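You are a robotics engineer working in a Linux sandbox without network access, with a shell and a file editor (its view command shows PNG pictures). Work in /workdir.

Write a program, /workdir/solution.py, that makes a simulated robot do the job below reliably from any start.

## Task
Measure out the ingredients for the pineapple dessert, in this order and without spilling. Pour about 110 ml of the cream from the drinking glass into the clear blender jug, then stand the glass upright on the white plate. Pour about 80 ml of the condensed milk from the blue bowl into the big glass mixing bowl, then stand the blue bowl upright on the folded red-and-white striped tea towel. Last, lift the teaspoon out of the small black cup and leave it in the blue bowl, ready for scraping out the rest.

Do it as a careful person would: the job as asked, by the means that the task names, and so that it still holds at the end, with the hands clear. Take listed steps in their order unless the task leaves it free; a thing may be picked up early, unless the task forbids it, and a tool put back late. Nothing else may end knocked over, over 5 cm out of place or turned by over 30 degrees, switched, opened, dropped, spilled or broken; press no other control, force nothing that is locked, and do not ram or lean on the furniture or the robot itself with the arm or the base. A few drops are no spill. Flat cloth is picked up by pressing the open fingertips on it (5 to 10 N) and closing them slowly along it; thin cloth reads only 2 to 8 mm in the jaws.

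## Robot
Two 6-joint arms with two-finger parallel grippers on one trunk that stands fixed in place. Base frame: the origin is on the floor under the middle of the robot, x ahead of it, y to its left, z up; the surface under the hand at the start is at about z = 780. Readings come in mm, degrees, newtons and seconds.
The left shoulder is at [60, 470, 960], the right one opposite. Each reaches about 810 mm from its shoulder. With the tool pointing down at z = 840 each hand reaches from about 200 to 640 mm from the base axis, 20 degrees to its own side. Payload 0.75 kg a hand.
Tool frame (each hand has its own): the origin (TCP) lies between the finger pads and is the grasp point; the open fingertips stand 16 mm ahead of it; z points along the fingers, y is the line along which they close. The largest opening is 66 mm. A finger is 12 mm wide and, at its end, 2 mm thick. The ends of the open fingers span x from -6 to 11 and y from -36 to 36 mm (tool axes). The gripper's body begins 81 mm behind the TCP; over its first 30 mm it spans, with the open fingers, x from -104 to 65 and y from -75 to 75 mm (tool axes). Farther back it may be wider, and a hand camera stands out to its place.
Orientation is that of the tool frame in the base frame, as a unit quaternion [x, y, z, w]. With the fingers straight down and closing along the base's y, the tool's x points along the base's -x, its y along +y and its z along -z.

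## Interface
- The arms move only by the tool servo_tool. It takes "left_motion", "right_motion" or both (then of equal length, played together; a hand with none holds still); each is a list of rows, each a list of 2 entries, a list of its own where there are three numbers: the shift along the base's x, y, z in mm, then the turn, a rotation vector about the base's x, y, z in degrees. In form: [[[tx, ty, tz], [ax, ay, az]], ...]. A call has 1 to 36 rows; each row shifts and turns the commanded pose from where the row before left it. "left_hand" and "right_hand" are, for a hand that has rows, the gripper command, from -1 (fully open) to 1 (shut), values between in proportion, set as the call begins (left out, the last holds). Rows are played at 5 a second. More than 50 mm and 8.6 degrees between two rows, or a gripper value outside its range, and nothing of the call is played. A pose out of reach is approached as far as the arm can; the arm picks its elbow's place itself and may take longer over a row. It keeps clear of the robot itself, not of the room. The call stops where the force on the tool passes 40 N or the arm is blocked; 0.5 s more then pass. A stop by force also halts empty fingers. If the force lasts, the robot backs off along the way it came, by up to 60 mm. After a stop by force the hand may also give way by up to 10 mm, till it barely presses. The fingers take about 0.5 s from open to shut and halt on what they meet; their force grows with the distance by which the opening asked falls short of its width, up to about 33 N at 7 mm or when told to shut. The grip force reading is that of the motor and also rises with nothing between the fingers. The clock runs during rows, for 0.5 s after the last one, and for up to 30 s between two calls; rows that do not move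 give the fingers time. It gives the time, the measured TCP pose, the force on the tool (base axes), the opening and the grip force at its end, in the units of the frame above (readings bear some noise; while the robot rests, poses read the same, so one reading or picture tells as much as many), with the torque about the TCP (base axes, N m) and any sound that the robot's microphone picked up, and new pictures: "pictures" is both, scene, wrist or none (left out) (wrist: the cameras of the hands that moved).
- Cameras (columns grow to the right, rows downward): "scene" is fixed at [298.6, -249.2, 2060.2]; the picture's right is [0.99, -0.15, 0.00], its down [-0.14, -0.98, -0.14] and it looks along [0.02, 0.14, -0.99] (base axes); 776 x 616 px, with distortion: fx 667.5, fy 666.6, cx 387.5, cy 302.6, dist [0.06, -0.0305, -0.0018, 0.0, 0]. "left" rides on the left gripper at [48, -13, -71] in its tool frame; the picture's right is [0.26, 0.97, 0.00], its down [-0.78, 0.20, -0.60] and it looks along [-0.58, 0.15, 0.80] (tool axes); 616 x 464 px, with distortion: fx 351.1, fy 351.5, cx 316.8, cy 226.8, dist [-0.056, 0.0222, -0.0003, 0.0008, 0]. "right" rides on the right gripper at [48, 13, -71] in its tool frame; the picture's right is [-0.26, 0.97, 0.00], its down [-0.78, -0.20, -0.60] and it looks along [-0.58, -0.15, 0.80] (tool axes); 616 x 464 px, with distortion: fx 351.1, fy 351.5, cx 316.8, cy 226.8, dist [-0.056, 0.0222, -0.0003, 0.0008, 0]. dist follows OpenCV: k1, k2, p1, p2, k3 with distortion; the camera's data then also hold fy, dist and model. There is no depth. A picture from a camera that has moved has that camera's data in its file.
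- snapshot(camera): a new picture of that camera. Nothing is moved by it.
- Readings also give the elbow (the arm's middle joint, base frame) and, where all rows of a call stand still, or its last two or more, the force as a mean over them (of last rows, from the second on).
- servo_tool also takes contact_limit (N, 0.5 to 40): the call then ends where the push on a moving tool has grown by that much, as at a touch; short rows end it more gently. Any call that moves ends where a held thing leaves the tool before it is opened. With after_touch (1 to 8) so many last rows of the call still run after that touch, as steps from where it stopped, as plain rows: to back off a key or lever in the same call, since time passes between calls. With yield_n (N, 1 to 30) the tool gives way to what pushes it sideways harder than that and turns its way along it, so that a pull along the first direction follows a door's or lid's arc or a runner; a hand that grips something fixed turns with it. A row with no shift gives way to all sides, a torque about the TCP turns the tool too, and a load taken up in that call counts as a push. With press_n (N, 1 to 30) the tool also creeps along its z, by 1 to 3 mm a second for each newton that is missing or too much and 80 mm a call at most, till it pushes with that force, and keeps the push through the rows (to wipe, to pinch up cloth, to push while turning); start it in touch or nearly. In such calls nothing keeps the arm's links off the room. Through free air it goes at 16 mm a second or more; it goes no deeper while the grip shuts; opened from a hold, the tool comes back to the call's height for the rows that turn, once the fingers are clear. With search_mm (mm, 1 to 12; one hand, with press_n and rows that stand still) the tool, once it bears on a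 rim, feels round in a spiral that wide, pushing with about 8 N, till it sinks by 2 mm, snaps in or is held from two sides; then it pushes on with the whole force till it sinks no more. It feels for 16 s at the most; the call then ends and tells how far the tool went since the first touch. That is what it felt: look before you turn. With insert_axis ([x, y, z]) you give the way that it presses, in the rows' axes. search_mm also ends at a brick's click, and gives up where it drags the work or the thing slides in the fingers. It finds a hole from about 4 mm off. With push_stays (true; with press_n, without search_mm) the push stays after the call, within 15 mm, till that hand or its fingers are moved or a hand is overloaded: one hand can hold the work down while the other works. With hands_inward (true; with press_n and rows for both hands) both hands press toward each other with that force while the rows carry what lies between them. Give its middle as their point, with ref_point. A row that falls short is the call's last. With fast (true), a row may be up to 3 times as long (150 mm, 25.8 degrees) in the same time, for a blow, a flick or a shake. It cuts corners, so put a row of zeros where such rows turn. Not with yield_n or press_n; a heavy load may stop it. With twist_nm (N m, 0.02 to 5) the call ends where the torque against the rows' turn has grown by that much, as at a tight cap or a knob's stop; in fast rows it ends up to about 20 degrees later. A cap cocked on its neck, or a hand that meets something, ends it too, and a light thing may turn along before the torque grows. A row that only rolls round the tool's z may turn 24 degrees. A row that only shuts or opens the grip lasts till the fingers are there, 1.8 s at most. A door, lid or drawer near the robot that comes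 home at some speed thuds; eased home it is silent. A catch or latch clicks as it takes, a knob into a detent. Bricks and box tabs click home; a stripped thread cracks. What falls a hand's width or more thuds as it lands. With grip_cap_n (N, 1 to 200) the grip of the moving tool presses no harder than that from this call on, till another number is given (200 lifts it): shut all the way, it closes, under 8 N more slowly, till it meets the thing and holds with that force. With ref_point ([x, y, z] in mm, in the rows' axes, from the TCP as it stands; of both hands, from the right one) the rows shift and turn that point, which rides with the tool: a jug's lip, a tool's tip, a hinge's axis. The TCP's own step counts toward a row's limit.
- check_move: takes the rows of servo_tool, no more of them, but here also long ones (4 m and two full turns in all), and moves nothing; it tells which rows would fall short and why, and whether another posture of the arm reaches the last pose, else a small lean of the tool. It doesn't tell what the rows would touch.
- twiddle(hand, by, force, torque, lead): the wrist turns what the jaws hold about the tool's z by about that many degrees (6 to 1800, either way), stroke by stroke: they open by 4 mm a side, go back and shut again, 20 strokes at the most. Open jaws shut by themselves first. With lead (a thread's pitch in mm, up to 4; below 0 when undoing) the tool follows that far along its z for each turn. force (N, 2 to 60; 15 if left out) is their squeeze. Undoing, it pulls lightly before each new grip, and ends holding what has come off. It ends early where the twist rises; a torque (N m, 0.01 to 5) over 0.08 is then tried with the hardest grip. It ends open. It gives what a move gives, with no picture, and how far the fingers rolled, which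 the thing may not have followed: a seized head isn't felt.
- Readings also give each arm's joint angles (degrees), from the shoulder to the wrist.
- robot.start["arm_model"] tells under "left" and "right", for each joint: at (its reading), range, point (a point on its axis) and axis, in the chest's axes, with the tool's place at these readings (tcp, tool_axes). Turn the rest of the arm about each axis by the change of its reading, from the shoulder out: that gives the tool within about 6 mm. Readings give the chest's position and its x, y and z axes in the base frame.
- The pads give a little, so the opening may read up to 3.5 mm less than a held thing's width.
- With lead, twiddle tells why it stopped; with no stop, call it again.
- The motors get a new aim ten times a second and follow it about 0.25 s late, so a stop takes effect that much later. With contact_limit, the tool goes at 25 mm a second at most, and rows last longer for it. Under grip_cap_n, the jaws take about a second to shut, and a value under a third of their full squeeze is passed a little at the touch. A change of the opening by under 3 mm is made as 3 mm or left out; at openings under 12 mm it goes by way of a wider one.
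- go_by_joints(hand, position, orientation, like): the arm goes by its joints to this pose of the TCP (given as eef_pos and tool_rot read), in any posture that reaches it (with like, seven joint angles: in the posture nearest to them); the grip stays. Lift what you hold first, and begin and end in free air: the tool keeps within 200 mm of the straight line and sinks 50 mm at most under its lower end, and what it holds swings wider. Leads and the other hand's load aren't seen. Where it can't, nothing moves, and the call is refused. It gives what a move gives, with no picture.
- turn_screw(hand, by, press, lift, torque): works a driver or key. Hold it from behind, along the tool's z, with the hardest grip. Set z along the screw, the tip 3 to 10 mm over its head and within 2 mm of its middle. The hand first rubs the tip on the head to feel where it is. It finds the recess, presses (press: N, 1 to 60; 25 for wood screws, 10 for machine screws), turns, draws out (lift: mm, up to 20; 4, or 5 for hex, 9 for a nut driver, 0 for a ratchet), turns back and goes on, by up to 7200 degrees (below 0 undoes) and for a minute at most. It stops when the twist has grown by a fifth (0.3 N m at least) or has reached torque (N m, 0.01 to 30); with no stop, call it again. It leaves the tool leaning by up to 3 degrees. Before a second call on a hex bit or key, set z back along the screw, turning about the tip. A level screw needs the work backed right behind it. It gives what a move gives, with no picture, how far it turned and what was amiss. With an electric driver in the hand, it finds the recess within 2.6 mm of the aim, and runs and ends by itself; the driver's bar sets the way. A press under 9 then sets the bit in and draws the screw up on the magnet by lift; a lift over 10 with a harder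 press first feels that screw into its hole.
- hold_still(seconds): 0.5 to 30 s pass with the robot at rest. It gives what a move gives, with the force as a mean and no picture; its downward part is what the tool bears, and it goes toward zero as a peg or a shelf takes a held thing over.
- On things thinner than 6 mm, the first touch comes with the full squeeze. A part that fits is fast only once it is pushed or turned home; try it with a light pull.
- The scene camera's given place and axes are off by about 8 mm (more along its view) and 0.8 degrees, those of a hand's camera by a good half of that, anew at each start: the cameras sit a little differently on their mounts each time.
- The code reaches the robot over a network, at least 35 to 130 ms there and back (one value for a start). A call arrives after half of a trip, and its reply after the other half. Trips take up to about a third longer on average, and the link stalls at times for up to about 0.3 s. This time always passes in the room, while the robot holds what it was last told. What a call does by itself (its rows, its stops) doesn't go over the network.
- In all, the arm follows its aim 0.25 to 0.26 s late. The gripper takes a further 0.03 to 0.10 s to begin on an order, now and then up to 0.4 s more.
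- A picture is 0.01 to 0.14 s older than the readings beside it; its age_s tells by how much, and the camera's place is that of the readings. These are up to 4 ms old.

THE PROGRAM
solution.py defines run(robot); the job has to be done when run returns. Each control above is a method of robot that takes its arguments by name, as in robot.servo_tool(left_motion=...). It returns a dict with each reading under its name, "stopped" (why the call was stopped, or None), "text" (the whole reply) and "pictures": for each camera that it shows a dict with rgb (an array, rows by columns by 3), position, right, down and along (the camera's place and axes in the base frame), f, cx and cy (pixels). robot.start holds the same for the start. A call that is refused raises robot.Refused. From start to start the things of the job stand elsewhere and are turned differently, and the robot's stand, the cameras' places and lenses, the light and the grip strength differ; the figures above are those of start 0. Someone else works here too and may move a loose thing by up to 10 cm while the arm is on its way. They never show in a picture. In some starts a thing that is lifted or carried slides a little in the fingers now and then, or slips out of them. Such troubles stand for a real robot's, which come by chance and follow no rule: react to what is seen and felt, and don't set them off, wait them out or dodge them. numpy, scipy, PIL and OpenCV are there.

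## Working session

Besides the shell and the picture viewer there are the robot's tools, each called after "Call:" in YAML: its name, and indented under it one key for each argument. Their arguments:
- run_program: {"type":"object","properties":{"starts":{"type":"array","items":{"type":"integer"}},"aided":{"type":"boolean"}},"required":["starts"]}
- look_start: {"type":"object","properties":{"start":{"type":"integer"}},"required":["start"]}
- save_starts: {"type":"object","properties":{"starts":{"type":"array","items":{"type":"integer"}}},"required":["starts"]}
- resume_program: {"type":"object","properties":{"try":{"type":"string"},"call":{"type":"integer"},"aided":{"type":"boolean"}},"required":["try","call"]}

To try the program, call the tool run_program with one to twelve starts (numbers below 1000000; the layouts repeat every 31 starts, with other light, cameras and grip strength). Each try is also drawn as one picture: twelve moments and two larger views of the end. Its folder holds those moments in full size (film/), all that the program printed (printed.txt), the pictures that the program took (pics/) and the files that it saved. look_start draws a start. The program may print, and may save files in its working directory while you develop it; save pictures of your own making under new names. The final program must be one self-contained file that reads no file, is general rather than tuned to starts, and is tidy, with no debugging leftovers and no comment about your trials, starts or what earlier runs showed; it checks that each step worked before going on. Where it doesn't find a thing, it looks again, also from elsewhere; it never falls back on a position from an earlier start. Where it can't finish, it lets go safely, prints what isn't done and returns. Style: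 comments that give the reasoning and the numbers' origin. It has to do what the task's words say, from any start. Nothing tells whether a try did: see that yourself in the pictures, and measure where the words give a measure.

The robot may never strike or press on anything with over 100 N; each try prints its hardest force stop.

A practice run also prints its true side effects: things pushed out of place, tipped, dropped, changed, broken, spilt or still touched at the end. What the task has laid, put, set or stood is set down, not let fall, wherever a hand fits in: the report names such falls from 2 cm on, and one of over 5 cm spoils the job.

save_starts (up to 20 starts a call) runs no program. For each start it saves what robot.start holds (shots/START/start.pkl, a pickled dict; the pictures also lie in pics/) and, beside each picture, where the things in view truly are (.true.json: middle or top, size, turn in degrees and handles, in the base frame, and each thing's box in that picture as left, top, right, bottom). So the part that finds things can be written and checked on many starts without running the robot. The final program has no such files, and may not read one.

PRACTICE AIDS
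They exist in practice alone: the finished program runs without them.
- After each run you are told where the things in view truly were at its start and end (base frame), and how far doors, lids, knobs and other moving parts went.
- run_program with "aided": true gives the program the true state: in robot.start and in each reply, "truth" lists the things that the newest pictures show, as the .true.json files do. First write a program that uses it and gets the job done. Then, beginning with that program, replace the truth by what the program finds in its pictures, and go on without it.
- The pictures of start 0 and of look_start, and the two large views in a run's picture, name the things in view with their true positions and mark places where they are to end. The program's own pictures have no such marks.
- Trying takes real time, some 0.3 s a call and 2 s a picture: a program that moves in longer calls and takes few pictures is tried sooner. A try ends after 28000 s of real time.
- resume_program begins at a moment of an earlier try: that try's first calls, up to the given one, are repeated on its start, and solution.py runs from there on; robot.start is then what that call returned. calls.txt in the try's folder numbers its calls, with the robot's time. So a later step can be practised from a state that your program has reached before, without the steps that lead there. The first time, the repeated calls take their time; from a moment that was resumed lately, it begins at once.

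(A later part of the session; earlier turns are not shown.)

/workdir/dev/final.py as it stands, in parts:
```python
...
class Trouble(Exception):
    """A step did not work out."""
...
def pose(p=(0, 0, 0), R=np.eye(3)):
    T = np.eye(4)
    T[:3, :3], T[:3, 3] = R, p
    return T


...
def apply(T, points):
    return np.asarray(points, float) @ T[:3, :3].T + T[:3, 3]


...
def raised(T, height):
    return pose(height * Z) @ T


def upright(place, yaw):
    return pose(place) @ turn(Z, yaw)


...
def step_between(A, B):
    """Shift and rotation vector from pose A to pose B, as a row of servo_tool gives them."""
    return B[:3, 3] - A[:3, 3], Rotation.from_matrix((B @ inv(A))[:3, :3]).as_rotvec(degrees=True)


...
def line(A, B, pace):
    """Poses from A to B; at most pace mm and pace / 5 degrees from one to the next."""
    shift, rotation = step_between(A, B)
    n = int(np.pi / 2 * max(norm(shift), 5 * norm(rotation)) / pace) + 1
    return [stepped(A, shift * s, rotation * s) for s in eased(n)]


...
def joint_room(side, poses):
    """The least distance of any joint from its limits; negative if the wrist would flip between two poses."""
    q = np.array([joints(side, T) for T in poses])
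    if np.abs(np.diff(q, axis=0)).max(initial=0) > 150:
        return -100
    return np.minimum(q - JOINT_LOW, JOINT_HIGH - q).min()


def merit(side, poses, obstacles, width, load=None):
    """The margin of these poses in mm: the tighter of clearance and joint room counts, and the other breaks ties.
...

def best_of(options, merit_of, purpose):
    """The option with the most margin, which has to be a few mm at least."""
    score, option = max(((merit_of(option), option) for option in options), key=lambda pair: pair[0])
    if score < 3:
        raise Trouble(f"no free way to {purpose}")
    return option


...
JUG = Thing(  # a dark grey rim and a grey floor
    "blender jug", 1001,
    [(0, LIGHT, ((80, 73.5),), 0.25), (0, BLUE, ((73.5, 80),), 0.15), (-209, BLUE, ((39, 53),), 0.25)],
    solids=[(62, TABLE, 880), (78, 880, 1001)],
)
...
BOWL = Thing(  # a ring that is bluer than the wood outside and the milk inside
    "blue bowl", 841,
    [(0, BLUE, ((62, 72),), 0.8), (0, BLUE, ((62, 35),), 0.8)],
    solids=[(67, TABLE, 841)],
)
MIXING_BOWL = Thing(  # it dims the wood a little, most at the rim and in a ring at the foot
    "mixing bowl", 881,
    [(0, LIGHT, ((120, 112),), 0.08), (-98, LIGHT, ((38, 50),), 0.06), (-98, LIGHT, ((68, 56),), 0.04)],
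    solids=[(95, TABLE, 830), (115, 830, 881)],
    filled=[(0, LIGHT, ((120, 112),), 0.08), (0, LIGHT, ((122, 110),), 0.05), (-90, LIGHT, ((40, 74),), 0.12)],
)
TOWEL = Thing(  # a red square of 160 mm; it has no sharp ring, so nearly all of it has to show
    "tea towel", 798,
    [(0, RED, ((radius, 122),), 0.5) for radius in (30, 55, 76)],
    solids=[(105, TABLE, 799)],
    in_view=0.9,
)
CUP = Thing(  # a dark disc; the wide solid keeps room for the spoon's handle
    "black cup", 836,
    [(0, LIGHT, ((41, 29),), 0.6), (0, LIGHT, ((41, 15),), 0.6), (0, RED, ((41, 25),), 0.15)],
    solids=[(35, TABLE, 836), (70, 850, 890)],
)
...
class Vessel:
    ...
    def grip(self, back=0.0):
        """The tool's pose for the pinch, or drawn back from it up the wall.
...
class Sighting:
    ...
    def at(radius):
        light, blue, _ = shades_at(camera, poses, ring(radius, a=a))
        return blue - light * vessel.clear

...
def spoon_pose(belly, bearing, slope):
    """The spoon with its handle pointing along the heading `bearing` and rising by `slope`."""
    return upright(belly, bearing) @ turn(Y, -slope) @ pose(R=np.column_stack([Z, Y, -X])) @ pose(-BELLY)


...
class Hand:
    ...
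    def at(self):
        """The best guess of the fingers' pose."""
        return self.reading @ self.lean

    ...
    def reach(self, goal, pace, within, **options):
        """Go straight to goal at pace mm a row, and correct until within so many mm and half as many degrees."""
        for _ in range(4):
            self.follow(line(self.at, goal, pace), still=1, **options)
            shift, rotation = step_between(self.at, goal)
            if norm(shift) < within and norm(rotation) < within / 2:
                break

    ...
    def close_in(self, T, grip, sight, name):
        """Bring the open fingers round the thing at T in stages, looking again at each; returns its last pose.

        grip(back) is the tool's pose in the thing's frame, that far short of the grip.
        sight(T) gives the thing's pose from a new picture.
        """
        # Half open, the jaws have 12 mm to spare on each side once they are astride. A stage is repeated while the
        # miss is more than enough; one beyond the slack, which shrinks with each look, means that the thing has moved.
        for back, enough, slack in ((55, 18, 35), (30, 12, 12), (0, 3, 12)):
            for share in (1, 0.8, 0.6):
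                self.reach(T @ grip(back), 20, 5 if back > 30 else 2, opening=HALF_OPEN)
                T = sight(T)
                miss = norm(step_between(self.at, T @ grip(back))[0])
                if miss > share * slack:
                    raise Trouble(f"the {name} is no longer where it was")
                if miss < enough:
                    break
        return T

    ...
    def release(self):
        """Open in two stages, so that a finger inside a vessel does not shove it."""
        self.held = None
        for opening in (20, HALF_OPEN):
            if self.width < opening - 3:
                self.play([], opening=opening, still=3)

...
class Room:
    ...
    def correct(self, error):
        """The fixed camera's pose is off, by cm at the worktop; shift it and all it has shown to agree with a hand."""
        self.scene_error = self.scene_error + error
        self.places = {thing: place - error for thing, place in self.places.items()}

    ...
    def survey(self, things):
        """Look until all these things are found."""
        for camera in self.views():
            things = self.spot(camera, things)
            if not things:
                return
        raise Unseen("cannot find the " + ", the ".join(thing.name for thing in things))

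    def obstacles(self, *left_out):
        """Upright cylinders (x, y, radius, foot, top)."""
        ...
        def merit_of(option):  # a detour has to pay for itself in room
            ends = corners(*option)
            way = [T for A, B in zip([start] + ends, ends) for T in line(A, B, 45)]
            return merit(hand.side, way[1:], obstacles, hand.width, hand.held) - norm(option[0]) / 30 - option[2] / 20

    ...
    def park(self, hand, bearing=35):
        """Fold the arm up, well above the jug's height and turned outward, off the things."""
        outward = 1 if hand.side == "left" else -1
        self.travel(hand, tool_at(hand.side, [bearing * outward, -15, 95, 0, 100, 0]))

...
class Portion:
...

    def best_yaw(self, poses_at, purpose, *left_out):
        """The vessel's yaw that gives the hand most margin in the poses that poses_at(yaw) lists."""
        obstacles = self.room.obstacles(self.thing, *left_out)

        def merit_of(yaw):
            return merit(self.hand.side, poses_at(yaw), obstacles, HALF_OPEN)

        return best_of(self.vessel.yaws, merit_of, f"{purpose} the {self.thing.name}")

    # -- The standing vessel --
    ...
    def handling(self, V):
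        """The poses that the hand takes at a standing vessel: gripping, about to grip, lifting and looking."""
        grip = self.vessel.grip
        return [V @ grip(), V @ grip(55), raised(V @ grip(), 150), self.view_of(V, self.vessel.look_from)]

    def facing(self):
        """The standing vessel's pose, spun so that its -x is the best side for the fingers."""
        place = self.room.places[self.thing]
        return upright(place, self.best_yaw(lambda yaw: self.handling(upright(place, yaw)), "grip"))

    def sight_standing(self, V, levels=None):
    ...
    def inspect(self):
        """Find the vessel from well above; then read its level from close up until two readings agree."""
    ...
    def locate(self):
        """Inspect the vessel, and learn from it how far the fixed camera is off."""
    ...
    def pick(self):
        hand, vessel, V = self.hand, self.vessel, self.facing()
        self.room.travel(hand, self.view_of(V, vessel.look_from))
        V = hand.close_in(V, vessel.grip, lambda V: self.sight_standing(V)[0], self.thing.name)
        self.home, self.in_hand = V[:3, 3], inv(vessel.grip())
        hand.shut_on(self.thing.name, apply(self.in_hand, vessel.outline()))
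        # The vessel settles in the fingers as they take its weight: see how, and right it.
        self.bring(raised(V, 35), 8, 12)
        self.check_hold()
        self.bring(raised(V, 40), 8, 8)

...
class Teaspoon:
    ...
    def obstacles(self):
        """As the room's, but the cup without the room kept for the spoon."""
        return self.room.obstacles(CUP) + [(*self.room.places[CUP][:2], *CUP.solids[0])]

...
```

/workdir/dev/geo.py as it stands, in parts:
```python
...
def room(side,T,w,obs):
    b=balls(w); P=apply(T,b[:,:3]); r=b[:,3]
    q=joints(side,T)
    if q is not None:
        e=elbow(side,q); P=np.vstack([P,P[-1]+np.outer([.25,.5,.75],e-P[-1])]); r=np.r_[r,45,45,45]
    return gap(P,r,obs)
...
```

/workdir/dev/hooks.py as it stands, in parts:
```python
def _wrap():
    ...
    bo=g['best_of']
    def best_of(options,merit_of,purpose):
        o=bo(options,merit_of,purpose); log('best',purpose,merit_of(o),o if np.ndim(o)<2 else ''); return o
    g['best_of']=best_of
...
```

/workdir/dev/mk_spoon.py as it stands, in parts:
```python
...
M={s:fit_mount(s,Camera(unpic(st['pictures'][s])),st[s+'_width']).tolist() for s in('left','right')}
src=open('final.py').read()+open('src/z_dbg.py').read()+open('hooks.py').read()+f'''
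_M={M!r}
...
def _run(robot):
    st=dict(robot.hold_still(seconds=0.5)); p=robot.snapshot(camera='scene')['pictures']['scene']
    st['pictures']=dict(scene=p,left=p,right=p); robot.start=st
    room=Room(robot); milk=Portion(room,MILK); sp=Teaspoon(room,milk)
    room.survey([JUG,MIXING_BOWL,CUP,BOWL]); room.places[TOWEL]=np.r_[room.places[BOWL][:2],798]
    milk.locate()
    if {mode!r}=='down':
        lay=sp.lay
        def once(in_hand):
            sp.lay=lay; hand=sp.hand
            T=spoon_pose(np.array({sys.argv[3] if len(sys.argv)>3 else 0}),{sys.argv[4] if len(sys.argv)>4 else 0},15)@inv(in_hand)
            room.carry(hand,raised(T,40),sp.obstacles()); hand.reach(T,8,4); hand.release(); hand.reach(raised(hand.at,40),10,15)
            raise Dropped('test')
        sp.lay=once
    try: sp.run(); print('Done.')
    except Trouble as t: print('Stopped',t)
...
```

```bash
cd /workdir; for f in runs/02[346]_*/printed.txt; do grep -h " best " $f | sed -E 's/^#[0-9]+ best //' | awk -v f=$f '{n=0; for(i=1;i<=NF;i++) if($i ~ /^-?[0-9]+\.[0-9][0-9]$/){n=i;break}; p=""; for(i=1;i<n;i++) p=p" "$i; print p"|"$n"|"f}'; done | sort -t'|' -k1,1 -k2,2n | awk -F'|' '{c[$1]++; if(c[$1]<=7) print}'
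```

```text
 grip the blue bowl|9.67|runs/024_start70/printed.txt
 grip the blue bowl|11.03|runs/023_start44/printed.txt
 grip the blue bowl|13.62|runs/023_start40/printed.txt
 grip the blue bowl|14.98|runs/023_start44/printed.txt
 grip the blue bowl|15.87|runs/023_start44/printed.txt
 grip the blue bowl|16.05|runs/024_start68/printed.txt
 grip the blue bowl|17.08|runs/024_start73/printed.txt
 grip the drinking glass|47.60|runs/023_start44/printed.txt
 grip the drinking glass|47.62|runs/024_start66/printed.txt
 grip the drinking glass|47.78|runs/024_start70/printed.txt
 grip the drinking glass|47.79|runs/026_start70/printed.txt
 grip the drinking glass|47.83|runs/023_start62/printed.txt
 grip the drinking glass|47.83|runs/024_start72/printed.txt
 grip the drinking glass|47.89|runs/023_start44/printed.txt
 grip the teaspoon|15.13|runs/023_start40/printed.txt
 grip the teaspoon|17.23|runs/024_start68/printed.txt
 grip the teaspoon|17.28|runs/024_start67/printed.txt
 grip the teaspoon|17.56|runs/026_start70/printed.txt
 grip the teaspoon|20.06|runs/024_start70/printed.txt
 grip the teaspoon|20.34|runs/023_start62/printed.txt
 grip the teaspoon|21.64|runs/026_start83/printed.txt
 lay down the teaspoon|5.33|runs/024_start70/printed.txt
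 lay down the teaspoon|12.45|runs/026_start70/printed.txt
 lay down the teaspoon|21.39|runs/023_start44/printed.txt
 lay down the teaspoon|23.31|runs/024_start64/printed.txt
 lay down the teaspoon|28.43|runs/023_start40/printed.txt
 lay down the teaspoon|31.38|runs/024_start68/printed.txt
 lay down the teaspoon|32.03|runs/023_start62/printed.txt
 set down the blue bowl|15.89|runs/023_start44/printed.txt
 set down the blue bowl|19.68|runs/023_start44/printed.txt
 set down the blue bowl|25.73|runs/026_start83/printed.txt
 set down the blue bowl|26.06|runs/023_start49/printed.txt
 set down the blue bowl|26.09|runs/024_start66/printed.txt
 set down the blue bowl|26.15|runs/023_start48/printed.txt
 set down the blue bowl|26.15|runs/024_start76/printed.txt
 set down the drinking glass|47.68|runs/023_start62/printed.txt
 set down the drinking glass|47.70|runs/024_start70/printed.txt
 set down the drinking glass|47.74|runs/026_start70/printed.txt
 set down the drinking glass|47.75|runs/023_start40/printed.txt
 set down the drinking glass|47.78|runs/024_start73/printed.txt
 set down the drinking glass|47.78|runs/024_start81/printed.txt
 set down the drinking glass|47.78|runs/026_start81/printed.txt
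 tilt the blue bowl|47.37|runs/024_start76/printed.txt
 tilt the blue bowl|47.40|runs/024_start76/printed.txt
 tilt the blue bowl|47.40|runs/026_start76/printed.txt
 tilt the blue bowl|47.41|runs/024_start76/printed.txt
 tilt the blue bowl|47.42|runs/026_start76/printed.txt
 tilt the blue bowl|47.43|runs/026_start76/printed.txt
 tilt the blue bowl|47.44|runs/024_start76/printed.txt
 tilt the drinking glass|3.53|runs/024_start83/printed.txt
 tilt the drinking glass|7.26|runs/026_start82/printed.txt
 tilt the drinking glass|13.09|runs/024_start82/printed.txt
 tilt the drinking glass|14.91|runs/026_start82/printed.txt
 tilt the drinking glass|17.05|runs/023_start49/printed.txt
 tilt the drinking glass|22.55|runs/024_start82/printed.txt
 tilt the drinking glass|22.70|runs/023_start49/printed.txt
 uncover the blender jug|23.67|runs/024_start82/printed.txt
 uncover the blender jug|23.67|runs/026_start82/printed.txt
 uncover the blender jug|23.67|runs/026_start82/printed.txt
 uncover the blender jug|25.33|runs/023_start40/printed.txt
 uncover the blender jug|25.33|runs/023_start49/printed.txt
 uncover the blender jug|25.33|runs/023_start53/printed.txt
 uncover the blender jug|25.33|runs/024_start68/printed.txt
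 uncover the tea towel|23.25|runs/024_start66/printed.txt
 uncover the tea towel|23.67|runs/023_start40/printed.txt
 uncover the tea towel|23.67|runs/023_start48/printed.txt
 uncover the tea towel|23.67|runs/023_start49/printed.txt
 uncover the tea towel|23.67|runs/023_start53/printed.txt
 uncover the tea towel|23.67|runs/023_start62/printed.txt
 uncover the tea towel|23.67|runs/024_start64/printed.txt
```

```bash
cd /workdir; for k in 024_start83 026_start82 024_start82 023_start49 026_start83; do echo == $k; grep -E "best tilt the drink|held|stage|before|Trying|blender jug" runs/$k/printed.txt | head -40 | cut -c1-170 | awk '/blue bowl/{exit} {print}' | head -28; done
```

```text
== 024_start83
#4 spot blender jug [ 436.  -85. 1001.] 0.80 survey
#6 spot blender jug [ 436.3  -85.3 1001. ] 0.81 survey
#36 held p [ 3.8 35.7 -8.3] ax [ 28.5   3.1 -49.6] lev 37.13 up [ 32.6   0.8 -47.1] share 0.94 0.79 175.61 24.87
#38 spot blender jug [ 429.8  -80.2 1001. ] 0.81 hover
#38 best tilt the drinking glass 40.71 -15
#43 spot blender jug [ 428.8  -79.5 1001. ] 0.79 hover
#45 held p [ 3.5 36.2 -6.8] ax [ 24.3   2.8 -51.8] lev 36.56 up [ 28.6   4.3 -49.5] share 0.85 0.67 177.90 23.89
#46 spot blender jug [ 428.8  -80.1 1001. ] 0.78 has_moved
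#46 best tilt the drinking glass 32.18 -15
#46 before 110.00 lead -4.50
#58 held p [ 4.2 36.1 -7.2] ax [ 23.7   2.4 -52.1] lev 60.18 up [ 24.7   3.  -51.6] share 0.74 0.93 86.11 24.33
#61 held p [ 4.2 36.2 -7.2] ax [ 23.7   2.5 -52.1] lev 59.95 up [ 24.1   3.3 -51.9] share 0.80 0.89 87.00 24.42
#61 stage 66.80 poured 89.49 short 20.51 lead -5.60
#62 spot blender jug [ 428.8  -80.7 1001. ] 0.65 has_moved
#62 best tilt the drinking glass 30.05 -15
#62 before 20.51 lead -5.60
#78 held p [ 6.5 36.2 -4.6] ax [ 15.7   0.9 -55.1] lev 62.47 up [ 24.3   2.9 -51.8] share 0.53 0.77 77.58 22.19
#81 held p [ 6.4 36.2 -4.4] ax [ 15.6   1.  -55.1] lev 62.45 up [ 23.7   2.4 -52.1] share 0.54 0.79 77.64 21.92
#81 stage 70.40 poured 8.53 short 11.98 lead -7.51
#82 spot blender jug [ 429.2  -79.9 1001. ] 0.67 has_moved
#82 best tilt the drinking glass 3.53 -20
#82 before 11.98 lead -7.51
#99 held p [ 5.4 34.4 -1.4] ax [ 14.3  -2.2 -55.4] lev 66.59 up [ 12.8   0.8 -55.8] share 0.33 0.68 62.33 16.90
#102 held p [ 7.3 35.3 -6.4] ax [ 14.8  -1.1 -55.3] lev 68.70 up [ 16.7   1.  -54.8] share 0.67 0.76 54.61 22.84
#105 held p [ 6.6 35.3 -3.3] ax [ 15.   -1.1 -55.3] lev 68.52 up [ 12.3  -0.9 -55.9] share 0.50 0.72 55.25 19.74
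#105 stage 72.48 poured 22.97 short -10.99 lead -4.63
#106 spot blender jug [ 429.5  -80.2 1001. ] 0.51 hover
#111 held p [ 7.  37.1 -5.6] ax [ 14.4   1.3 -55.4] lev 67.54 up [ 13.7  -1.1 -55.6] share 0.43 0.88 58.83 23.49
== 026_start82
#4 spot blender jug [ 458.7  -82.7 1001. ] 0.84 survey
#6 spot blender jug [ 458.7  -82.7 1001. ] 0.86 survey
#38 held p [ 3.3 36.2 -5.7] ax [ 26.6   3.2 -50.6] lev 35.58 up [ 33.    0.5 -46.8] share 0.90 0.73 181.88 22.74
#40 spot blender jug [ 433.9  -80.  1001. ] 0.85 hover
#40 best tilt the drinking glass 34.65 -15
#44 spot blender jug [ 505.1 -110.6 1001. ] 0.31 hover
#44 best uncover the blender jug 23.67 [ -95.  -164.5    0. ]
#48 spot blender jug [ 433.9  -80.  1001. ] 0.85 survey
#51 held p [ 4.1 36.9 -3.2] ax [ 19.6   3.6 -53.7] lev 34.96 up [ 27.7   3.8 -50. ] share 0.60 0.96 184.37 21.75
#52 spot blender jug [ 504.9 -110.  1001. ] 0.30 has_moved
#52 best tilt the drinking glass 14.91 -15
#52 before 110.00 lead -3
#69 held p [ 3.3 34.2 -0. ] ax [ 16.7  -3.  -54.7] lev 51.90 up [ 21.    3.4 -53.2] share 0.33 0.80 117.57 14.48
#72 held p [ 4.  35.1  2.7] ax [ 21.   12.3 -51.9] lev 33.47 up [ 17.4   2.7 -54.5] share 0.48 0.43 190.40 21.03
#76 held p [ 4.1 34.5  8. ] ax [ 20.6  -3.5 -53.4] lev 45.88 up [ 21.2   3.8 -53.1] share 0.40 0.89 140.92 6.84
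#80 held p [ 6.6 36.  -5.4] ax [ 18.1  -0.6 -54.4] lev 56.33 up [ 20.6   3.5 -53.3] share 0.57 0.75 100.64 21.98
#80 stage 64.17 poured 81.32 short 28.68 lead -5.70
#81 spot blender jug [ 505.2 -110.5 1001. ] 0.29 has_moved
#81 best tilt the drinking glass 7.26 -20
#81 before 28.68 lead -5
#100 held p [ 2.9 33.8 10.2] ax [ 19.8  -4.2 -53.6] lev 53.35 up [ 19.   -0.6 -54. ] share 0.40 0.76 112.01 3.91
#103 held p [ 2.6 33.8 10.6] ax [ 19.9  -4.1 -53.6] lev 52.58 up [ 18.7  -0.6 -54.2] share 0.40 0.71 114.96 3.51
#106 held p [ 2.6 33.8 11.1] ax [ 19.9  -4.3 -53.6] lev 52.54 up [ 19.2  -0.4 -54. ] share 0.45 0.90 115.11 2.97
#109 held p [ 6.3 35.9 -5.2] ax [ 17.8  -0.9 -54.4] lev 66.47 up [ 17.6  -1.4 -54.5] share 0.27 0.66 62.76 21.57
#109 stage 69.22 poured -14.47 short 43.15 lead -13.33
Trying again: the drinking glass has slid too far out of the fingers.
#114 held p [ 6.3 35.8 -4.9] ax [ 17.7  -1.1 -54.5] lev 65.91 up [ 19.9  -4.3 -53.6] share 0.53 0.69 64.84 21.14
#157 held p [ 5.6 33.9 -8.2] ax [ 32.1  -2.6 -47.4] lev 65.84 up [ 32.7   0.1 -47. ] share 0.83 0.70 65.09 21.63
== 024_start82
#4 spot blender jug [ 458.7  -82.7 1001. ] 0.84 survey
#6 spot blender jug [ 458.7  -82.7 1001. ] 0.86 survey
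#39 held p [ 3.4 36.  -6.1] ax [ 27.7   3.2 -50.1] lev 35.49 up [ 32.7   0.4 -47. ] share 0.93 0.76 182.21 22.95
#41 spot blender jug [ 434.1  -80.  1001. ] 0.85 hover
#41 best tilt the drinking glass 36.93 -15
#45 spot blender jug [ 505.3 -110.6 1001. ] 0.31 hover
#45 best uncover the blender jug 23.67 [ -95.  -164.5    0. ]
#49 spot blender jug [ 434.1  -80.  1001. ] 0.85 survey
#52 held p [ 3.5 36.3 -6.1] ax [ 26.9   3.6 -50.4] lev 35.69 up [ 29.1   3.5 -49.2] share 0.83 0.77 181.42 23.40
#53 spot blender jug [ 505.4 -110.3 1001. ] 0.30 has_moved
#53 best tilt the drinking glass 35.35 -15
#53 before 110.00 lead -4.50
#65 held p [ 3.9 36.6 -3.7] ax [ 21.8   3.8 -52.9] lev 49.55 up [ 27.3   3.9 -50.2] share 0.70 0.95 126.63 22.10
#68 held p [ 2.3 35.9  0.8] ax [ 22.7  13.6 -50.8] lev 36.06 up [ 25.7   3.3 -51.1] share 0.34 0.47 179.92 22.96
#72 held p [ 4.  36.6 -3.6] ax [ 21.4   3.7 -53. ] lev 49.32 up [ 27.6   4.1 -50. ] share 0.60 1.00 127.51 22.02
#72 stage 65.38 poured 55.41 short 54.59 lead -11.48
#73 spot blender jug [ 404.4   34.3 1001. ] 0.32 has_moved
#73 best tilt the drinking glass 22.55 -15
#73 before 54.59 lead -10.00
#88 held p [ 0.6 32.2  5.8] ax [ 18.1  -4.4 -54.2] lev 52.35 up [ 22.6   3.5 -52.5] share 0.18 0.89 115.83 7.37
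#91 held p [ 2.5 34.5  4.2] ax [ 26.    9.6 -50.2] lev 39.37 up [ 22.3   3.7 -52.7] share 0.37 0.31 166.66 17.24
#95 held p [ 6.3 36.  -5.4] ax [ 19.6   0.2 -53.8] lev 61.07 up [ 22.5   3.8 -52.6] share 0.57 0.98 82.79 22.37
#99 held p [ 3.3 34.5  8. ] ax [ 21.5  -1.9 -53.1] lev 50.80 up [ 22.1   3.7 -52.7] share 0.50 0.89 121.79 7.52
#99 stage 71.86 poured 43.85 short 10.75 lead -10.01
#100 spot blender jug [ 500.3   -4.  1001. ] 0.29 has_moved
#100 best tilt the drinking glass 13.09 -15
#100 before 10.75 lead -10.00
#117 held p [-0.5 31.7  7.4] ax [ 16.7  -5.3 -54.6] lev 59.64 up [ 19.7   0.3 -53.8] share 0.33 0.70 88.15 5.11
== 023_start49
#4 spot blender jug [ 404. -106. 1001.] 0.80
#6 spot blender jug [ 404. -106. 1001.] 0.80
#36 held p [ 3.  36.2 -5.2] ax [ 28.9   3.2 -49.4] lev 32.19 up [ 33.4   0.5 -46.5] share 0.81 0.80 195.58 21.80
#38 spot blender jug [ 419.5  -89.5 1001. ] 0.79
#38 best tilt the drinking glass 41.92 -10
#39 STOPPED stopped in row 7 (right hand): the held thing left the tool; the commanded pose is now the measured one
Trying again: the load slipped out of the right hand.
#64 held p [ 3.1 36.1 -6.7] ax [ 29.7   3.4 -48.9] lev 32.66 up [ 33.4   1.5 -46.6] share 0.59 0.80 193.67 23.09
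#66 spot blender jug [ 420.5  -89.5 1001. ] 0.79
#66 best tilt the drinking glass 44.97 -10
#69 spot blender jug [ 418.1  -90.3 1001. ] 0.40
#69 best uncover the blender jug 25.33 
#71 spot blender jug [ 419.1  -90.1 1001. ] 0.80
#74 held p [ 2.8 36.2 -5.8] ax [ 29.2   3.9 -49.1] lev 33.59 up [ 31.    5.  -47.9] share 0.72 0.76 189.90 22.62
#74 best tilt the drinking glass 44.24 -10
#86 held p [ 3.2 36.6 -4.6] ax [ 25.3   3.6 -51.3] lev 47.79 up [ 29.8   4.5 -48.7] share 0.78 0.73 133.47 22.17
#89 held p [ 3.2 36.6 -4.8] ax [ 25.2   3.7 -51.3] lev 48.08 up [ 29.4   3.7 -49. ] share 0.73 0.61 132.35 22.37
#89 stage 63.86 poured 57.76 short 52.24 lead -10.00
#89 best tilt the drinking glass 34.98 -10
#103 held p [ 4.2 37.2 -2.8] ax [ 19.8   4.  -53.6] lev 56.02 up [ 26.2   4.7 -50.7] share 0.43 0.54 101.81 21.58
#106 held p [-2.3 34.  11.4] ax [ 18.8   0.5 -54.1] lev 44.34 up [ 25.    3.5 -51.4] share 0.20 0.59 146.98 3.82
#110 held p [ 4.1 37.1 -2.8] ax [ 19.7   3.8 -53.7] lev 56.64 up [ 26.5   3.8 -50.7] share 0.57 0.63 99.47 21.43
#114 held p [ 3.6 37.1 11.3] ax [ 25.1   4.1 -51.3] lev 44.71 up [ 27.1   4.8 -50.3] share 0.20 0.61 145.52 8.49
#114 stage 71.48 poured 32.88 short 19.36 lead -10.00
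#114 best tilt the drinking glass 22.70 -15
#127 held p [ 4.8 35.8  7.9] ax [ 22.7  -2.  -52.5] lev 49.85 up [ 20.9   4.7 -53.2] share 0.41 0.62 125.47 8.06
#130 held p [ 4.7 35.5  4.8] ax [ 21.2  -2.  -53.2] lev 52.36 up [ 21.8   4.2 -52.8] share 0.41 0.64 115.79 10.89
#134 held p [ 6.1 36.3 -3.8] ax [ 19.3  -0.4 -53.9] lev 59.76 up [ 22.6   4.3 -52.5] share 0.63 0.69 87.71 20.42
== 026_start83
#4 spot blender jug [ 436.  -85. 1001.] 0.80 survey
#6 spot blender jug [ 436.3  -85.3 1001. ] 0.81 survey
#31 held p [ 4.1 35.7 -8.3] ax [ 28.7   2.7 -49.5] lev 37.38 up [ 32.1   0.1 -47.5] share 0.94 0.75 174.60 24.72
#33 spot blender jug [ 429.8  -80.2 1001. ] 0.81 hover
#33 best tilt the drinking glass 40.09 -15
#34 STOPPED stopped in row 7 (right hand): the held thing left the tool; the commanded pose is now the measured one
Trying again: the load slipped out of the right hand.
#65 held p [ 4.5 34.7 -8.7] ax [ 30.4   0.6 -48.5] lev 41.13 up [ 33.4   1.  -46.6] share 0.89 0.89 159.66 23.66
#67 spot blender jug [ 429.5  -79.9 1001. ] 0.81 hover
#67 best tilt the drinking glass 42.76 -15
#72 spot blender jug [ 428.7  -79.9 1001. ] 0.80 hover
#74 held p [ 4.3 34.9 -8.4] ax [ 30.2   1.3 -48.7] lev 41.43 up [ 31.1   1.1 -48.1] share 0.83 0.83 158.45 23.79
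#75 spot blender jug [ 428.7  -80.4 1001. ] 0.79 has_moved
#75 best tilt the drinking glass 42.13 -15
#75 before 110.00 lead -3
#90 held p [ 6.3 34.7 -8.2] ax [ 25.9  -1.9 -51.1] lev 68.43 up [ 30.4   1.9 -48.5] share 0.72 0.90 55.57 23.23
#93 held p [ 6.2 34.8 -8.1] ax [ 25.8  -1.8 -51.1] lev 68.23 up [ 29.8   1.5 -48.9] share 0.69 0.89 56.30 23.22
#93 stage 69.69 poured 101.07 short 8.93 lead -2.06
#94 spot blender jug [ 429.   -80.1 1001. ] 0.66 has_moved
#94 best tilt the drinking glass 28.78 -15
#94 before 8.93 lead -2.06
#109 held p [ 3.1 33.7 -1.8] ax [ 23.5  -1.9 -52.2] lev 63.80 up [ 26.4  -2.  -50.8] share 0.16 1.00 72.64 16.34
#112 held p [ 5.7 35.5 -6.7] ax [ 23.6  -0.1 -52.2] lev 68.40 up [ 26.1  -1.7 -51. ] share 0.62 0.78 55.69 22.96
#116 held p [ 5.6 35.6 -6.5] ax [ 23.3   0.2 -52.4] lev 68.49 up [ 26.6  -1.9 -50.7] share 0.60 1.00 55.37 22.96
#116 stage 70.90 poured 0.20 short 8.73 lead -3.23
#117 spot blender jug [ 430.   -80.1 1001. ] 0.66 has_moved
#117 best tilt the drinking glass 23.87 -15
#117 before 8.73 lead -4.09
```

```bash
cd /workdir/dev; cat > ed3.py <<'E'
s=open('final.py').read()
def rep(a,b):
    global s
    assert s.count(a)==1,(s.count(a),a)
    s=s.replace(a,b)
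rep('''def best_of(options, merit_of, purpose):
    """The option with the most margin, which has to be a few mm at least."""
    score, option = max(((merit_of(option), option) for option in options), key=lambda pair: pair[0])
    if score < 3:
''','''def best_of(options, merit_of, purpose, needed=3):
    """The option with the most margin, which has to be the needed mm at least."""
    score, option = max(((merit_of(option), option) for option in options), key=lambda pair: pair[0])
    if score < needed:
''')
rep('''    def best_yaw(self, poses_at, purpose, *left_out):
''','''    def best_yaw(self, poses_at, purpose, *left_out, needed=3):
''')
rep('''merit_of, f"{purpose} the {self.thing.name}")
''','''merit_of, f"{purpose} the {self.thing.name}", needed)
''')
rep('''    def facing(self):
        """The standing vessel's pose, spun so that its -x is the best side for the fingers."""
        place = self.room.places[self.thing]
        return upright(place, self.best_yaw(lambda yaw: self.handling(upright(place, yaw)), "grip"))
''','''    def facing(self, needed=-np.inf):
        """The standing vessel's pose, spun so that its -x is the best side for the fingers. A look needs no room."""
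        place = self.room.places[self.thing]
        return upright(place, self.best_yaw(lambda yaw: self.handling(upright(place, yaw)), "grip", needed=needed))
''')
rep('''        hand, vessel, V = self.hand, self.vessel, self.facing()
''','''        hand, vessel, V = self.hand, self.vessel, self.facing(needed=3)
''')
open('final.py','w').write(s)
h=open('hooks.py').read()
h=h.replace("def best_of(options,merit_of,purpose):\n        o=bo(options,merit_of,purpose)","def best_of(options,merit_of,purpose,needed=3):\n        o=bo(options,merit_of,purpose,needed)")
open('hooks.py','w').write(h)
m=open('mk_spoon.py').read()
m=m.replace("room.survey([JUG,MIXING_BOWL,CUP,BOWL]); room.places[TOWEL]=np.r_[room.places[BOWL][:2],798]","BOWL.top=859; room.survey([JUG,MIXING_BOWL,CUP,BOWL]); BOWL.top=841; room.places[TOWEL]=np.r_[room.places[BOWL][:2],798]; room.correct(room.places[BOWL]*[1,1,0]-np.array({sys.argv[5]}))").replace("    milk.locate()\n","    milk.inspect(); room.park(milk.hand)\n")
open('mk_spoon.py','w').write(m)
E
python3 ed3.py; awk 'length>120' final.py; python3 mk_spoon.py 026_start70 down "(470,20,790)" 60 "(285,30,0)"
```

```text
(no output)
```

Call:
resume_program:
  try: "026_start70"
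  call: 246

```text
start 70: the program ran to its end; ended at 988 s after 131 calls; force stops 0; side effects: glass bowl was pushed out of place; picture: runs/028_start70/film.png
truly, at the start (base frame, mm): drinking glass middle [512.0, -357.0, 826.0], turned 7.0 degrees; blender jug middle [430.0, -110.0, 891.0], turned -90.0 degrees; side plate middle [297.0, -461.0, 790.0], turned 4.0 degrees; blue bowl middle [460.0, 60.0, 811.0], turned -90.0 degrees; glass mixing bowl middle [460.0, 260.0, 830.0], turned -90.0 degrees; folded tea towel middle [290.0, 50.0, 788.0], turned -90.0 degrees; teaspoon middle [592.0, 74.0, 834.0], turned -75.0 degrees; filler cap middle [320.0, 650.0, 801.0], turned -90.0 degrees; blender lid middle [320.0, 650.0, 792.0], turned -90.0 degrees
truly, at the end (base frame, mm): drinking glass middle [298.0, -461.0, 832.0], turned 19.0 degrees; blender jug middle [430.0, -110.0, 891.0], turned -90.0 degrees; side plate middle [297.0, -461.0, 790.0], turned 4.0 degrees; blue bowl middle [298.0, 48.0, 827.0], turned -110.0 degrees; glass mixing bowl middle [411.0, 299.0, 830.0], turned -111.0 degrees; folded tea towel middle [290.0, 50.0, 788.0], turned -90.0 degrees; teaspoon middle [515.0, 94.0, 787.0], turned -126.0 degrees; filler cap middle [320.0, 650.0, 801.0], turned -90.0 degrees; blender lid middle [320.0, 650.0, 792.0], turned -90.0 degrees; kitchen scale tare button middle [504.0, 665.0, 799.0], slid to -0.0 (shut 0.0, open 2.0); whisk middle [610.0, 585.0, 807.0], turned 2.0 degrees; kitchen scale middle [590.0, 720.0, 789.0], turned -90.0 degrees
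truly, parts that move: kitchen scale tare button slides from 0 (shut) to 2 (open) mm: -0 at the start, -0 to -0 on the way, -0 at the end; blender speed dial turns from 0 (shut) to 135 (open) degrees: 0 at the start, 0 to 0 on the way, 0 at the end
 415.3 -148.6 1001. ] 0.76 find
#92 spoon 0.13 [511.3  94.2 881. ] [-33.6  28.2  36.8]
#92 spoon 0.98 [542.7 136.5 782.6] [33.6 46.2 -4. ]
Trying again: no free way to grip the teaspoon.
#94 best grip the blue bowl 33.19 -65
#97 standing p [-12.  22. 126.] ax [ 30.3  23.  -42.8] lev 0.00 up [ 30.3  23.  -42.8] share 0.97 0.00 516.35
#100 spot black cup [584.4  30.3 836. ] 0.80 survey
#101 spot saucepan [741.2  61.4 878. ] 0.83 find
#101 spot mixing bowl [393.2 285.3 881. ] 0.40 find
#101 spot mixing bowl [393.2 283.3 881. ] 1.00 find
#101 spot blender jug [ 415.3 -148.6 1001. ] 0.76 find
#102 spoon 0.13 [511.3  93.5 881. ] [-33.6  28.2  36.8]
#102 spoon 0.98 [539.7 133.5 782.6] [33.6 46.2 -4. ]
Trying again: no free way to grip the teaspoon.
#104 best grip the blue bowl 32.78 -65
#107 standing p [-13.1  24.1 128.1] ax [ 30.2  22.9 -43. ] lev 0.00 up [ 30.2  22.9 -43. ] share 0.97 0.00 516.35
#110 spot black cup [584.7  31.2 836. ] 0.81 survey
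#111 spot saucepan [742.  61. 878.] 0.83 find
#111 spot mixing bowl [393.2 285.3 881. ] 0.39 find
#111 spot mixing bowl [393.4 283.4 881. ] 1.00 find
#111 spot blender jug [ 415.3 -148.6 1001. ] 0.75 find
#112 spoon 0.13 [508.2  90.  881. ] [-35.5  25.8  36.8]
#112 spoon 0.99 [542.7 136.5 782.6] [33.6 46.2 -4. ]
Trying again: no free way to grip the teaspoon.
#114 best grip the blue bowl 33.24 -65
#117 standing p [-12.4  25.4 127.8] ax [ 30.4  22.8 -42.9] lev 0.00 up [ 30.4  22.8 -42.9] share 0.97 0.00 516.35
#120 spot black cup [584.4  30.3 836. ] 0.80 survey
#121 spot saucepan [741.2  61.4 878. ] 0.83 find
#121 spot mixing bowl [393.4 285.4 881. ] 0.40 find
#121 spot mixing bowl [393.2 283.3 881. ] 1.00 find
#121 spot blender jug [ 415.3 -148.6 1001. ] 0.75 find
#122 spoon 0.15 [507.9  89.2 881. ] [-35.5  25.8  36.8]
#122 spoon 0.98 [542.7 136.5 782.6] [33.6 46.2 -4. ]
Trying again: no free way to grip the teaspoon.
#124 best grip the blue bowl 32.96 -65
#127 standing p [-11.9  24.5 126.9] ax [ 30.4  22.8 -42.9] lev 0.00 up [ 30.4  22.8 -42.9] share 0.97 0.00 516.35
#130 spot black cup [585.   31.2 836. ] 0.81 survey
#131 spot saucepan [742.  61. 878.] 0.83 find
#131 spot mixing bowl [393.2 285.3 881. ] 0.41 find
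#131 spot mixing bowl [393.2 283.3 881. ] 1.00 find
#131 spot blender jug [ 415.3 -148.6 1001. ] 0.76 find
#132 spoon 0.15 [508.5  90.  881. ] [-35.5  25.8  36.8]
#132 spoon 0.99 [542.7 136.5 782.6] [33.6 46.2 -4. ]
Trying again: no free way to grip the teaspoon.
Stopped too many attempts with the teaspoon
```

```bash
cd /workdir/dev; python3 - <<'E'
m=open('mk_spoon.py').read()
a=m.index("            T=spoon_pose"); b=m.index("            room.carry")
m=m[:a]+"""            Ts=[spoon_pose(np.array((x,y,784)),b,s)@inv(in_hand) for x in range(400,521,20) for y in range(-20,81,20) for b in range(0,360,15) for s in (12,20)]
            T=best_of(Ts,lambda T:merit('left',[T,raised(T,60)],sp.obstacles()[1:],50,hand.held)-3*max(-joint_room('left',line(hand.at,raised(T,40),45)),0),'test')
"""+m[b:]
open('mk_spoon.py','w').write(m)
E
python3 mk_spoon.py 026_start70 down 0 0 "(285,30,0)"
```

```text
(no output)
```

Call:
resume_program:
  try: "026_start70"
  call: 246

```text
start 70: the program ran to its end; ended at 823 s after 87 calls; force stops 0; side effects: none; picture: runs/029_start70/film.png
truly, at the start (base frame, mm): drinking glass middle [512.0, -357.0, 826.0], turned 7.0 degrees; blender jug middle [430.0, -110.0, 891.0], turned -90.0 degrees; side plate middle [297.0, -461.0, 790.0], turned 4.0 degrees; blue bowl middle [460.0, 60.0, 811.0], turned -90.0 degrees; glass mixing bowl middle [460.0, 260.0, 830.0], turned -90.0 degrees; folded tea towel middle [290.0, 50.0, 788.0], turned -90.0 degrees; teaspoon middle [592.0, 74.0, 834.0], turned -75.0 degrees; filler cap middle [320.0, 650.0, 801.0], turned -90.0 degrees; blender lid middle [320.0, 650.0, 792.0], turned -90.0 degrees
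truly, at the end (base frame, mm): drinking glass middle [298.0, -461.0, 832.0], turned 19.0 degrees; blender jug middle [430.0, -110.0, 891.0], turned -90.0 degrees; side plate middle [297.0, -461.0, 790.0], turned 4.0 degrees; blue bowl middle [298.0, 48.0, 827.0], turned -110.0 degrees; glass mixing bowl middle [460.0, 260.0, 830.0], turned -90.0 degrees; folded tea towel middle [290.0, 50.0, 788.0], turned -90.0 degrees; teaspoon middle [327.0, 73.0, 843.0], turned -141.0 degrees; filler cap middle [320.0, 650.0, 801.0], turned -90.0 degrees; blender lid middle [320.0, 650.0, 792.0], turned -90.0 degrees; kitchen scale tare button middle [504.0, 665.0, 799.0], slid to -0.0 (shut 0.0, open 2.0); whisk middle [610.0, 585.0, 807.0], turned 2.0 degrees
truly, parts that move: kitchen scale tare button slides from 0 (shut) to 2 (open) mm: -0 at the start, -0 to -0 on the way, -0 at the end; blender speed dial turns from 0 (shut) to 135 (open) degrees: 0 at the start, 0 to 0 on the way, 0 at the end
t blue bowl [318.   42.3 859. ] 1.00 survey
#4 best grip the blue bowl 26.29 -65
#7 standing p [-28.1  39.8 202.9] ax [ 26.8  15.4 -48.3] lev 0.00 up [ 26.8  15.4 -48.3] share 1.00 0.00 516.35
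#9 standing p [-33.5  12.1 142.3] ax [ 28.6  13.9 -47.6] lev 32.55 up [ 28.6  13.9 -47.6] share 1.00 0.91 150.83
#12 standing p [-34.8  15.3 136.1] ax [ 31.7  19.9 -43.4] lev 31.94 up [ 31.7  19.9 -43.4] share 1.00 0.69 156.20
#14 standing p [-29.7  14.9 140.3] ax [ 31.   19.3 -44.1] lev 31.97 up [ 31.   19.3 -44.1] share 1.00 0.69 155.96
#18 spot black cup [584.1  30.  836. ] 0.86 survey
#19 spot saucepan [741.  61. 878.] 0.83 find
#19 spot mixing bowl [446.8 242.2 881. ] 0.36 find
#19 spot mixing bowl [442.6 243.5 881. ] 1.00 find
#19 spot blender jug [ 415.3 -148.6 1001. ] 0.76 find
#20 spoon 0.79 [561.5 111.8 881. ] [-13.6  41.7  36.8]
#20 best grip the teaspoon 20.28 
#23 spoon 0.95 [581.  129.8 881. ] [-19.2  39.4  36.8]
#26 spoon 0.96 [578.3 124.2 879.3] [-19.3  39.4  36.8]
#31 spoon 0.94 [576.  110.5 863.3] [-17.5  40.2  36.8]
Trying again: the teaspoon is no longer where it was.
#36 spot black cup [584.   29.3 836. ] 0.86 survey
#37 spot saucepan [742.  61. 878.] 0.83 find
#37 spot mixing bowl [447.  242.2 881. ] 0.34 find
#37 spot mixing bowl [442.8 243.7 881. ] 1.00 find
#37 spot blender jug [ 415.3 -148.6 1001. ] 0.76 find
#38 spoon 0.78 [563.3 109.1 881. ] [-13.6  41.7  36.8]
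#38 best grip the teaspoon 20.12 
#41 spoon 0.92 [581.3 130.1 881. ] [-19.2  39.4  36.8]
#46 spoon 0.99 [578.9 125.7 881.5] [-19.3  39.4  36.8]
#51 spoon 1.00 [573.1 121.1 864.1] [-14.8  41.3  36.8]
#54 spoon 0.98 [567.  119.5 861.4] [-17.3  40.3  36.8]
#59 spoon 0.98 [568.2 118.2 865.9] [-16.9  40.5  36.8]
#62 spoon 0.99 [567.5 118.2 868.6] [-19.2  39.5  36.8]
Trying again: no free way to test.
#66 spot blue bowl [286.3  30.1 866.4] 1.00 recover
#66 best lay down the teaspoon 27.21 [40 36]
#70 standing p [-25.6  -3.7 131.7] ax [ 34.2   2.4 -45.9] lev 0.00 up [ 34.2   2.4 -45.9] share 0.82 0.00 516.35
#73 standing p [ 14.9   3.4 135.2] ax [ 34.6   1.8 -45.7] lev 0.00 up [ 34.6   1.8 -45.7] share 0.95 0.00 516.35
#75 standing p [42.3  2.3 98. ] ax [ 33.9   2.8 -46.1] lev 0.00 up [ 33.9   2.8 -46.1] share 0.98 0.00 516.35
#77 standing p [53.   1.8 73.4] ax [ 33.7   3.1 -46.2] lev 0.00 up [ 33.7   3.1 -46.2] share 0.98 0.00 516.35
#83 best grip the blue bowl -0.73 -60
#86 standing p [-32.7  35.3 120.4] ax [ 29.7  19.4 -45. ] lev 0.00 up [ 29.7  19.4 -45. ] share 0.98 0.00 516.35
Done.
```

```bash
cd /workdir; grep -H "Trying again" runs/02[346]_*/printed.txt | grep -v "no free way to grip the teaspoon" | sed 's/runs.//; s/.printed.txt//' | sort | uniq -c
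```

```text
      2 023_start44:Trying again: the blue bowl has slid too far out of the fingers.
      1 023_start49:Trying again: the load slipped out of the right hand.
      1 024_start70:Trying again: cannot see how the drinking glass hangs.
      8 024_start76:Trying again: the teaspoon is no longer where it was.
      1 024_start82:Trying again: cannot see how the drinking glass hangs.
      1 026_start82:Trying again: the drinking glass has slid too far out of the fingers.
      1 026_start82:Trying again: the fingers missed the teaspoon.
      1 026_start83:Trying again: the load slipped out of the right hand.
```

```bash
cd /workdir/dev; cat > ed4.py <<'E'
s=open('final.py').read()
def rep(a,b):
    global s
    assert s.count(a)==1,(s.count(a),a)
    s=s.replace(a,b)
rep('''        # Half open, the jaws have 12 mm to spare on each side once they are astride. A stage is repeated while the
        # miss is more than enough; one beyond the slack, which shrinks with each look, means that the thing has moved.
        for back, enough, slack in ((55, 18, 35), (30, 12, 12), (0, 3, 12)):
''','''        # A stage is repeated while the miss is more than enough. One beyond the slack, which shrinks with each look,
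        # means that the thing has moved. Sideways, half open jaws have only 12 mm to spare once they are astride.
        for back, enough, slack, sideways in ((55, 18, 35, 35), (30, 12, 25, 12), (0, 3, 15, 12)):
''')
rep('''                miss = norm(step_between(self.at, T @ grip(back))[0])
                if miss > share * slack:
                    raise Trouble(f"the {name} is no longer where it was")
                if miss < enough:
''','''                miss = (inv(self.at) @ T @ grip(back))[:3, 3]
                if norm(miss) > share * slack or abs(miss[1]) > share * sideways:
                    raise Trouble(f"the {name} is no longer where it was")
                if norm(miss) < enough:
''')
open('final.py','w').write(s)
m=open('mk_spoon.py').read()
a=m.index("            Ts=[spoon_pose"); b=m.index("            raise Dropped")
m=m[:a]+"""            T=pose(np.r_[np.array({sys.argv[3]})-apply(hand.at@in_hand,70*Z)[:2],0])@hand.at
            hand.reach(T,12,8); hand.reach(raised(T,-40),8,8); hand.release()
"""+m[b:]
open('mk_spoon.py','w').write(m)
E
python3 ed4.py; awk 'length>120' final.py;  python3 mk_spoon.py 026_start70 down "(450,20)" 0 "(285,30,0)"
```

```text
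(no output)
```

Call:
resume_program:
  try: "026_start70"
  call: 246

```text
start 70: the program ran to its end; ended at 1014 s after 181 calls; force stops 0; side effects: none; picture: runs/030_start70/film.png
truly, at the start (base frame, mm): drinking glass middle [512.0, -357.0, 826.0], turned 7.0 degrees; blender jug middle [430.0, -110.0, 891.0], turned -90.0 degrees; side plate middle [297.0, -461.0, 790.0], turned 4.0 degrees; blue bowl middle [460.0, 60.0, 811.0], turned -90.0 degrees; glass mixing bowl middle [460.0, 260.0, 830.0], turned -90.0 degrees; folded tea towel middle [290.0, 50.0, 788.0], turned -90.0 degrees; teaspoon middle [592.0, 74.0, 834.0], turned -75.0 degrees; filler cap middle [320.0, 650.0, 801.0], turned -90.0 degrees; blender lid middle [320.0, 650.0, 792.0], turned -90.0 degrees
truly, at the end (base frame, mm): drinking glass middle [298.0, -461.0, 832.0], turned 19.0 degrees; blender jug middle [430.0, -110.0, 891.0], turned -90.0 degrees; side plate middle [297.0, -461.0, 790.0], turned 4.0 degrees; blue bowl middle [298.0, 48.0, 827.0], turned -110.0 degrees; glass mixing bowl middle [480.0, 287.0, 830.0], turned -63.0 degrees; folded tea towel middle [290.0, 50.0, 788.0], turned -90.0 degrees; teaspoon middle [340.0, 54.0, 844.0], turned -174.0 degrees; filler cap middle [320.0, 650.0, 801.0], turned -90.0 degrees; blender lid middle [320.0, 650.0, 792.0], turned -90.0 degrees; kitchen scale tare button middle [504.0, 665.0, 799.0], slid to -0.0 (shut 0.0, open 2.0); whisk middle [610.0, 585.0, 807.0], turned 2.0 degrees
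truly, parts that move: kitchen scale tare button slides from 0 (shut) to 2 (open) mm: -0 at the start, -0 to -0 on the way, -0 at the end; blender speed dial turns from 0 (shut) to 135 (open) degrees: 0 at the start, 0 to 0 on the way, 0 at the end; pulse button slides from 0 (shut) to 3 (open) mm: -0 at the start, -0 to -0 on the way, -0 at the end
 145.2 782.6] [-8.  56.6 -4. ]
#73 spoon 1.00 [432.  134.6 789.2] [-10.3  56.2  -4. ]
#75 spoon 1.00 [429.9 138.5 781.8] [-6.8 56.7 -4. ]
#80 spoon 1.00 [423.6 142.9 777.7] [-6.6 56.8 -4. ]
#82 spoon 1.00 [418.7 141.3 775.8] [-10.5  56.2  -4. ]
Trying again: the fingers missed the teaspoon.
#94 best grip the blue bowl 35.29 -65
#97 standing p [-29.9  12.4 153.8] ax [ 29.1  19.6 -45.3] lev 0.00 up [ 29.1  19.6 -45.3] share 1.00 0.00 516.35
#100 spot black cup [583.9  30.7 836. ] 0.82 survey
#101 spot saucepan [741.2  61.4 878. ] 0.83 find
#101 spot mixing bowl [448.1 241.3 881. ] 0.36 find
#101 spot mixing bowl [443.  243.6 881. ] 1.00 find
#101 spot blender jug [ 415.3 -148.6 1001. ] 0.75 find
#102 spoon 0.07 [642.3  -4.7 881. ] [ 38.8 -20.6  36.8]
#102 spoon 1.00 [398.1 115.3 782.6] [-28.6  49.5  -4. ]
#102 best grip the teaspoon 4.73 
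#105 spoon 1.00 [419.1 125.8 782.6] [-25.1  51.4  -4. ]
#108 spoon 1.00 [416.8 124.1 787. ] [-25.3  51.3  -4. ]
#112 spoon 1.00 [415.7 125.9 784.1] [-25.4  51.2  -4. ]
#114 spoon 1.00 [413.9 129.  784.3] [-24.9  51.4  -4. ]
Trying again: the fingers missed the teaspoon.
#127 best grip the blue bowl 35.28 -65
#130 standing p [-28.5  12.2 152.3] ax [ 28.9  19.6 -45.4] lev 0.00 up [ 28.9  19.6 -45.4] share 1.00 0.00 516.35
#133 spot black cup [584.3  31.2 836. ] 0.82 survey
#134 spot saucepan [742.  61. 878.] 0.83 find
#134 spot mixing bowl [462.  274.6 881. ] 0.32 find
#134 spot mixing bowl [462.5 272.3 881. ] 1.00 find
#134 spot blender jug [ 415.3 -148.6 1001. ] 0.75 find
#135 spoon 0.05 [648.9   1.3 881. ] [ 42.2 -12.1  36.8]
#135 spoon 1.00 [398.1 115.3 782.6] [-28.6  49.5  -4. ]
#135 best grip the teaspoon 13.71 
#137 spoon 1.00 [417.6 121.3 782.6] [-25.1  51.4  -4. ]
#140 spoon 1.00 [415.7 128.3 789.5] [-23.6  52.   -4. ]
#143 spoon 1.00 [415.7 127.6 786.2] [-23.3  52.2  -4. ]
#145 spoon 0.98 [411.6 125.5 784.8] [-26.5  50.6  -4. ]
#149 spoon 0.99 [415.1 127.6 783.5] [-22.8  52.4  -4. ]
#163 best lay down the teaspoon 48.00 [0 28]
#167 standing p [-86.5 -11.4  57.6] ax [ 24.5  -1.2 -51.8] lev 0.00 up [ 24.5  -1.2 -51.8] share 0.62 0.00 516.35
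#169 standing p [-76.8  -3.6  23. ] ax [ 26.1  -0.4 -51. ] lev 0.00 up [ 26.1  -0.4 -51. ] share 0.33 0.00 516.35
#172 standing p [11.7 66.2 68.5] ax [ 27.    1.3 -50.5] lev 0.00 up [ 27.    1.3 -50.5] share 0.12 0.00 516.35
#178 best grip the blue bowl 38.96 -60
#180 standing p [-38.2  24.1 137.3] ax [ 30.1  18.1 -45.3] lev 0.00 up [ 30.1  18.1 -45.3] share 0.98 0.00 516.35
Done.
```

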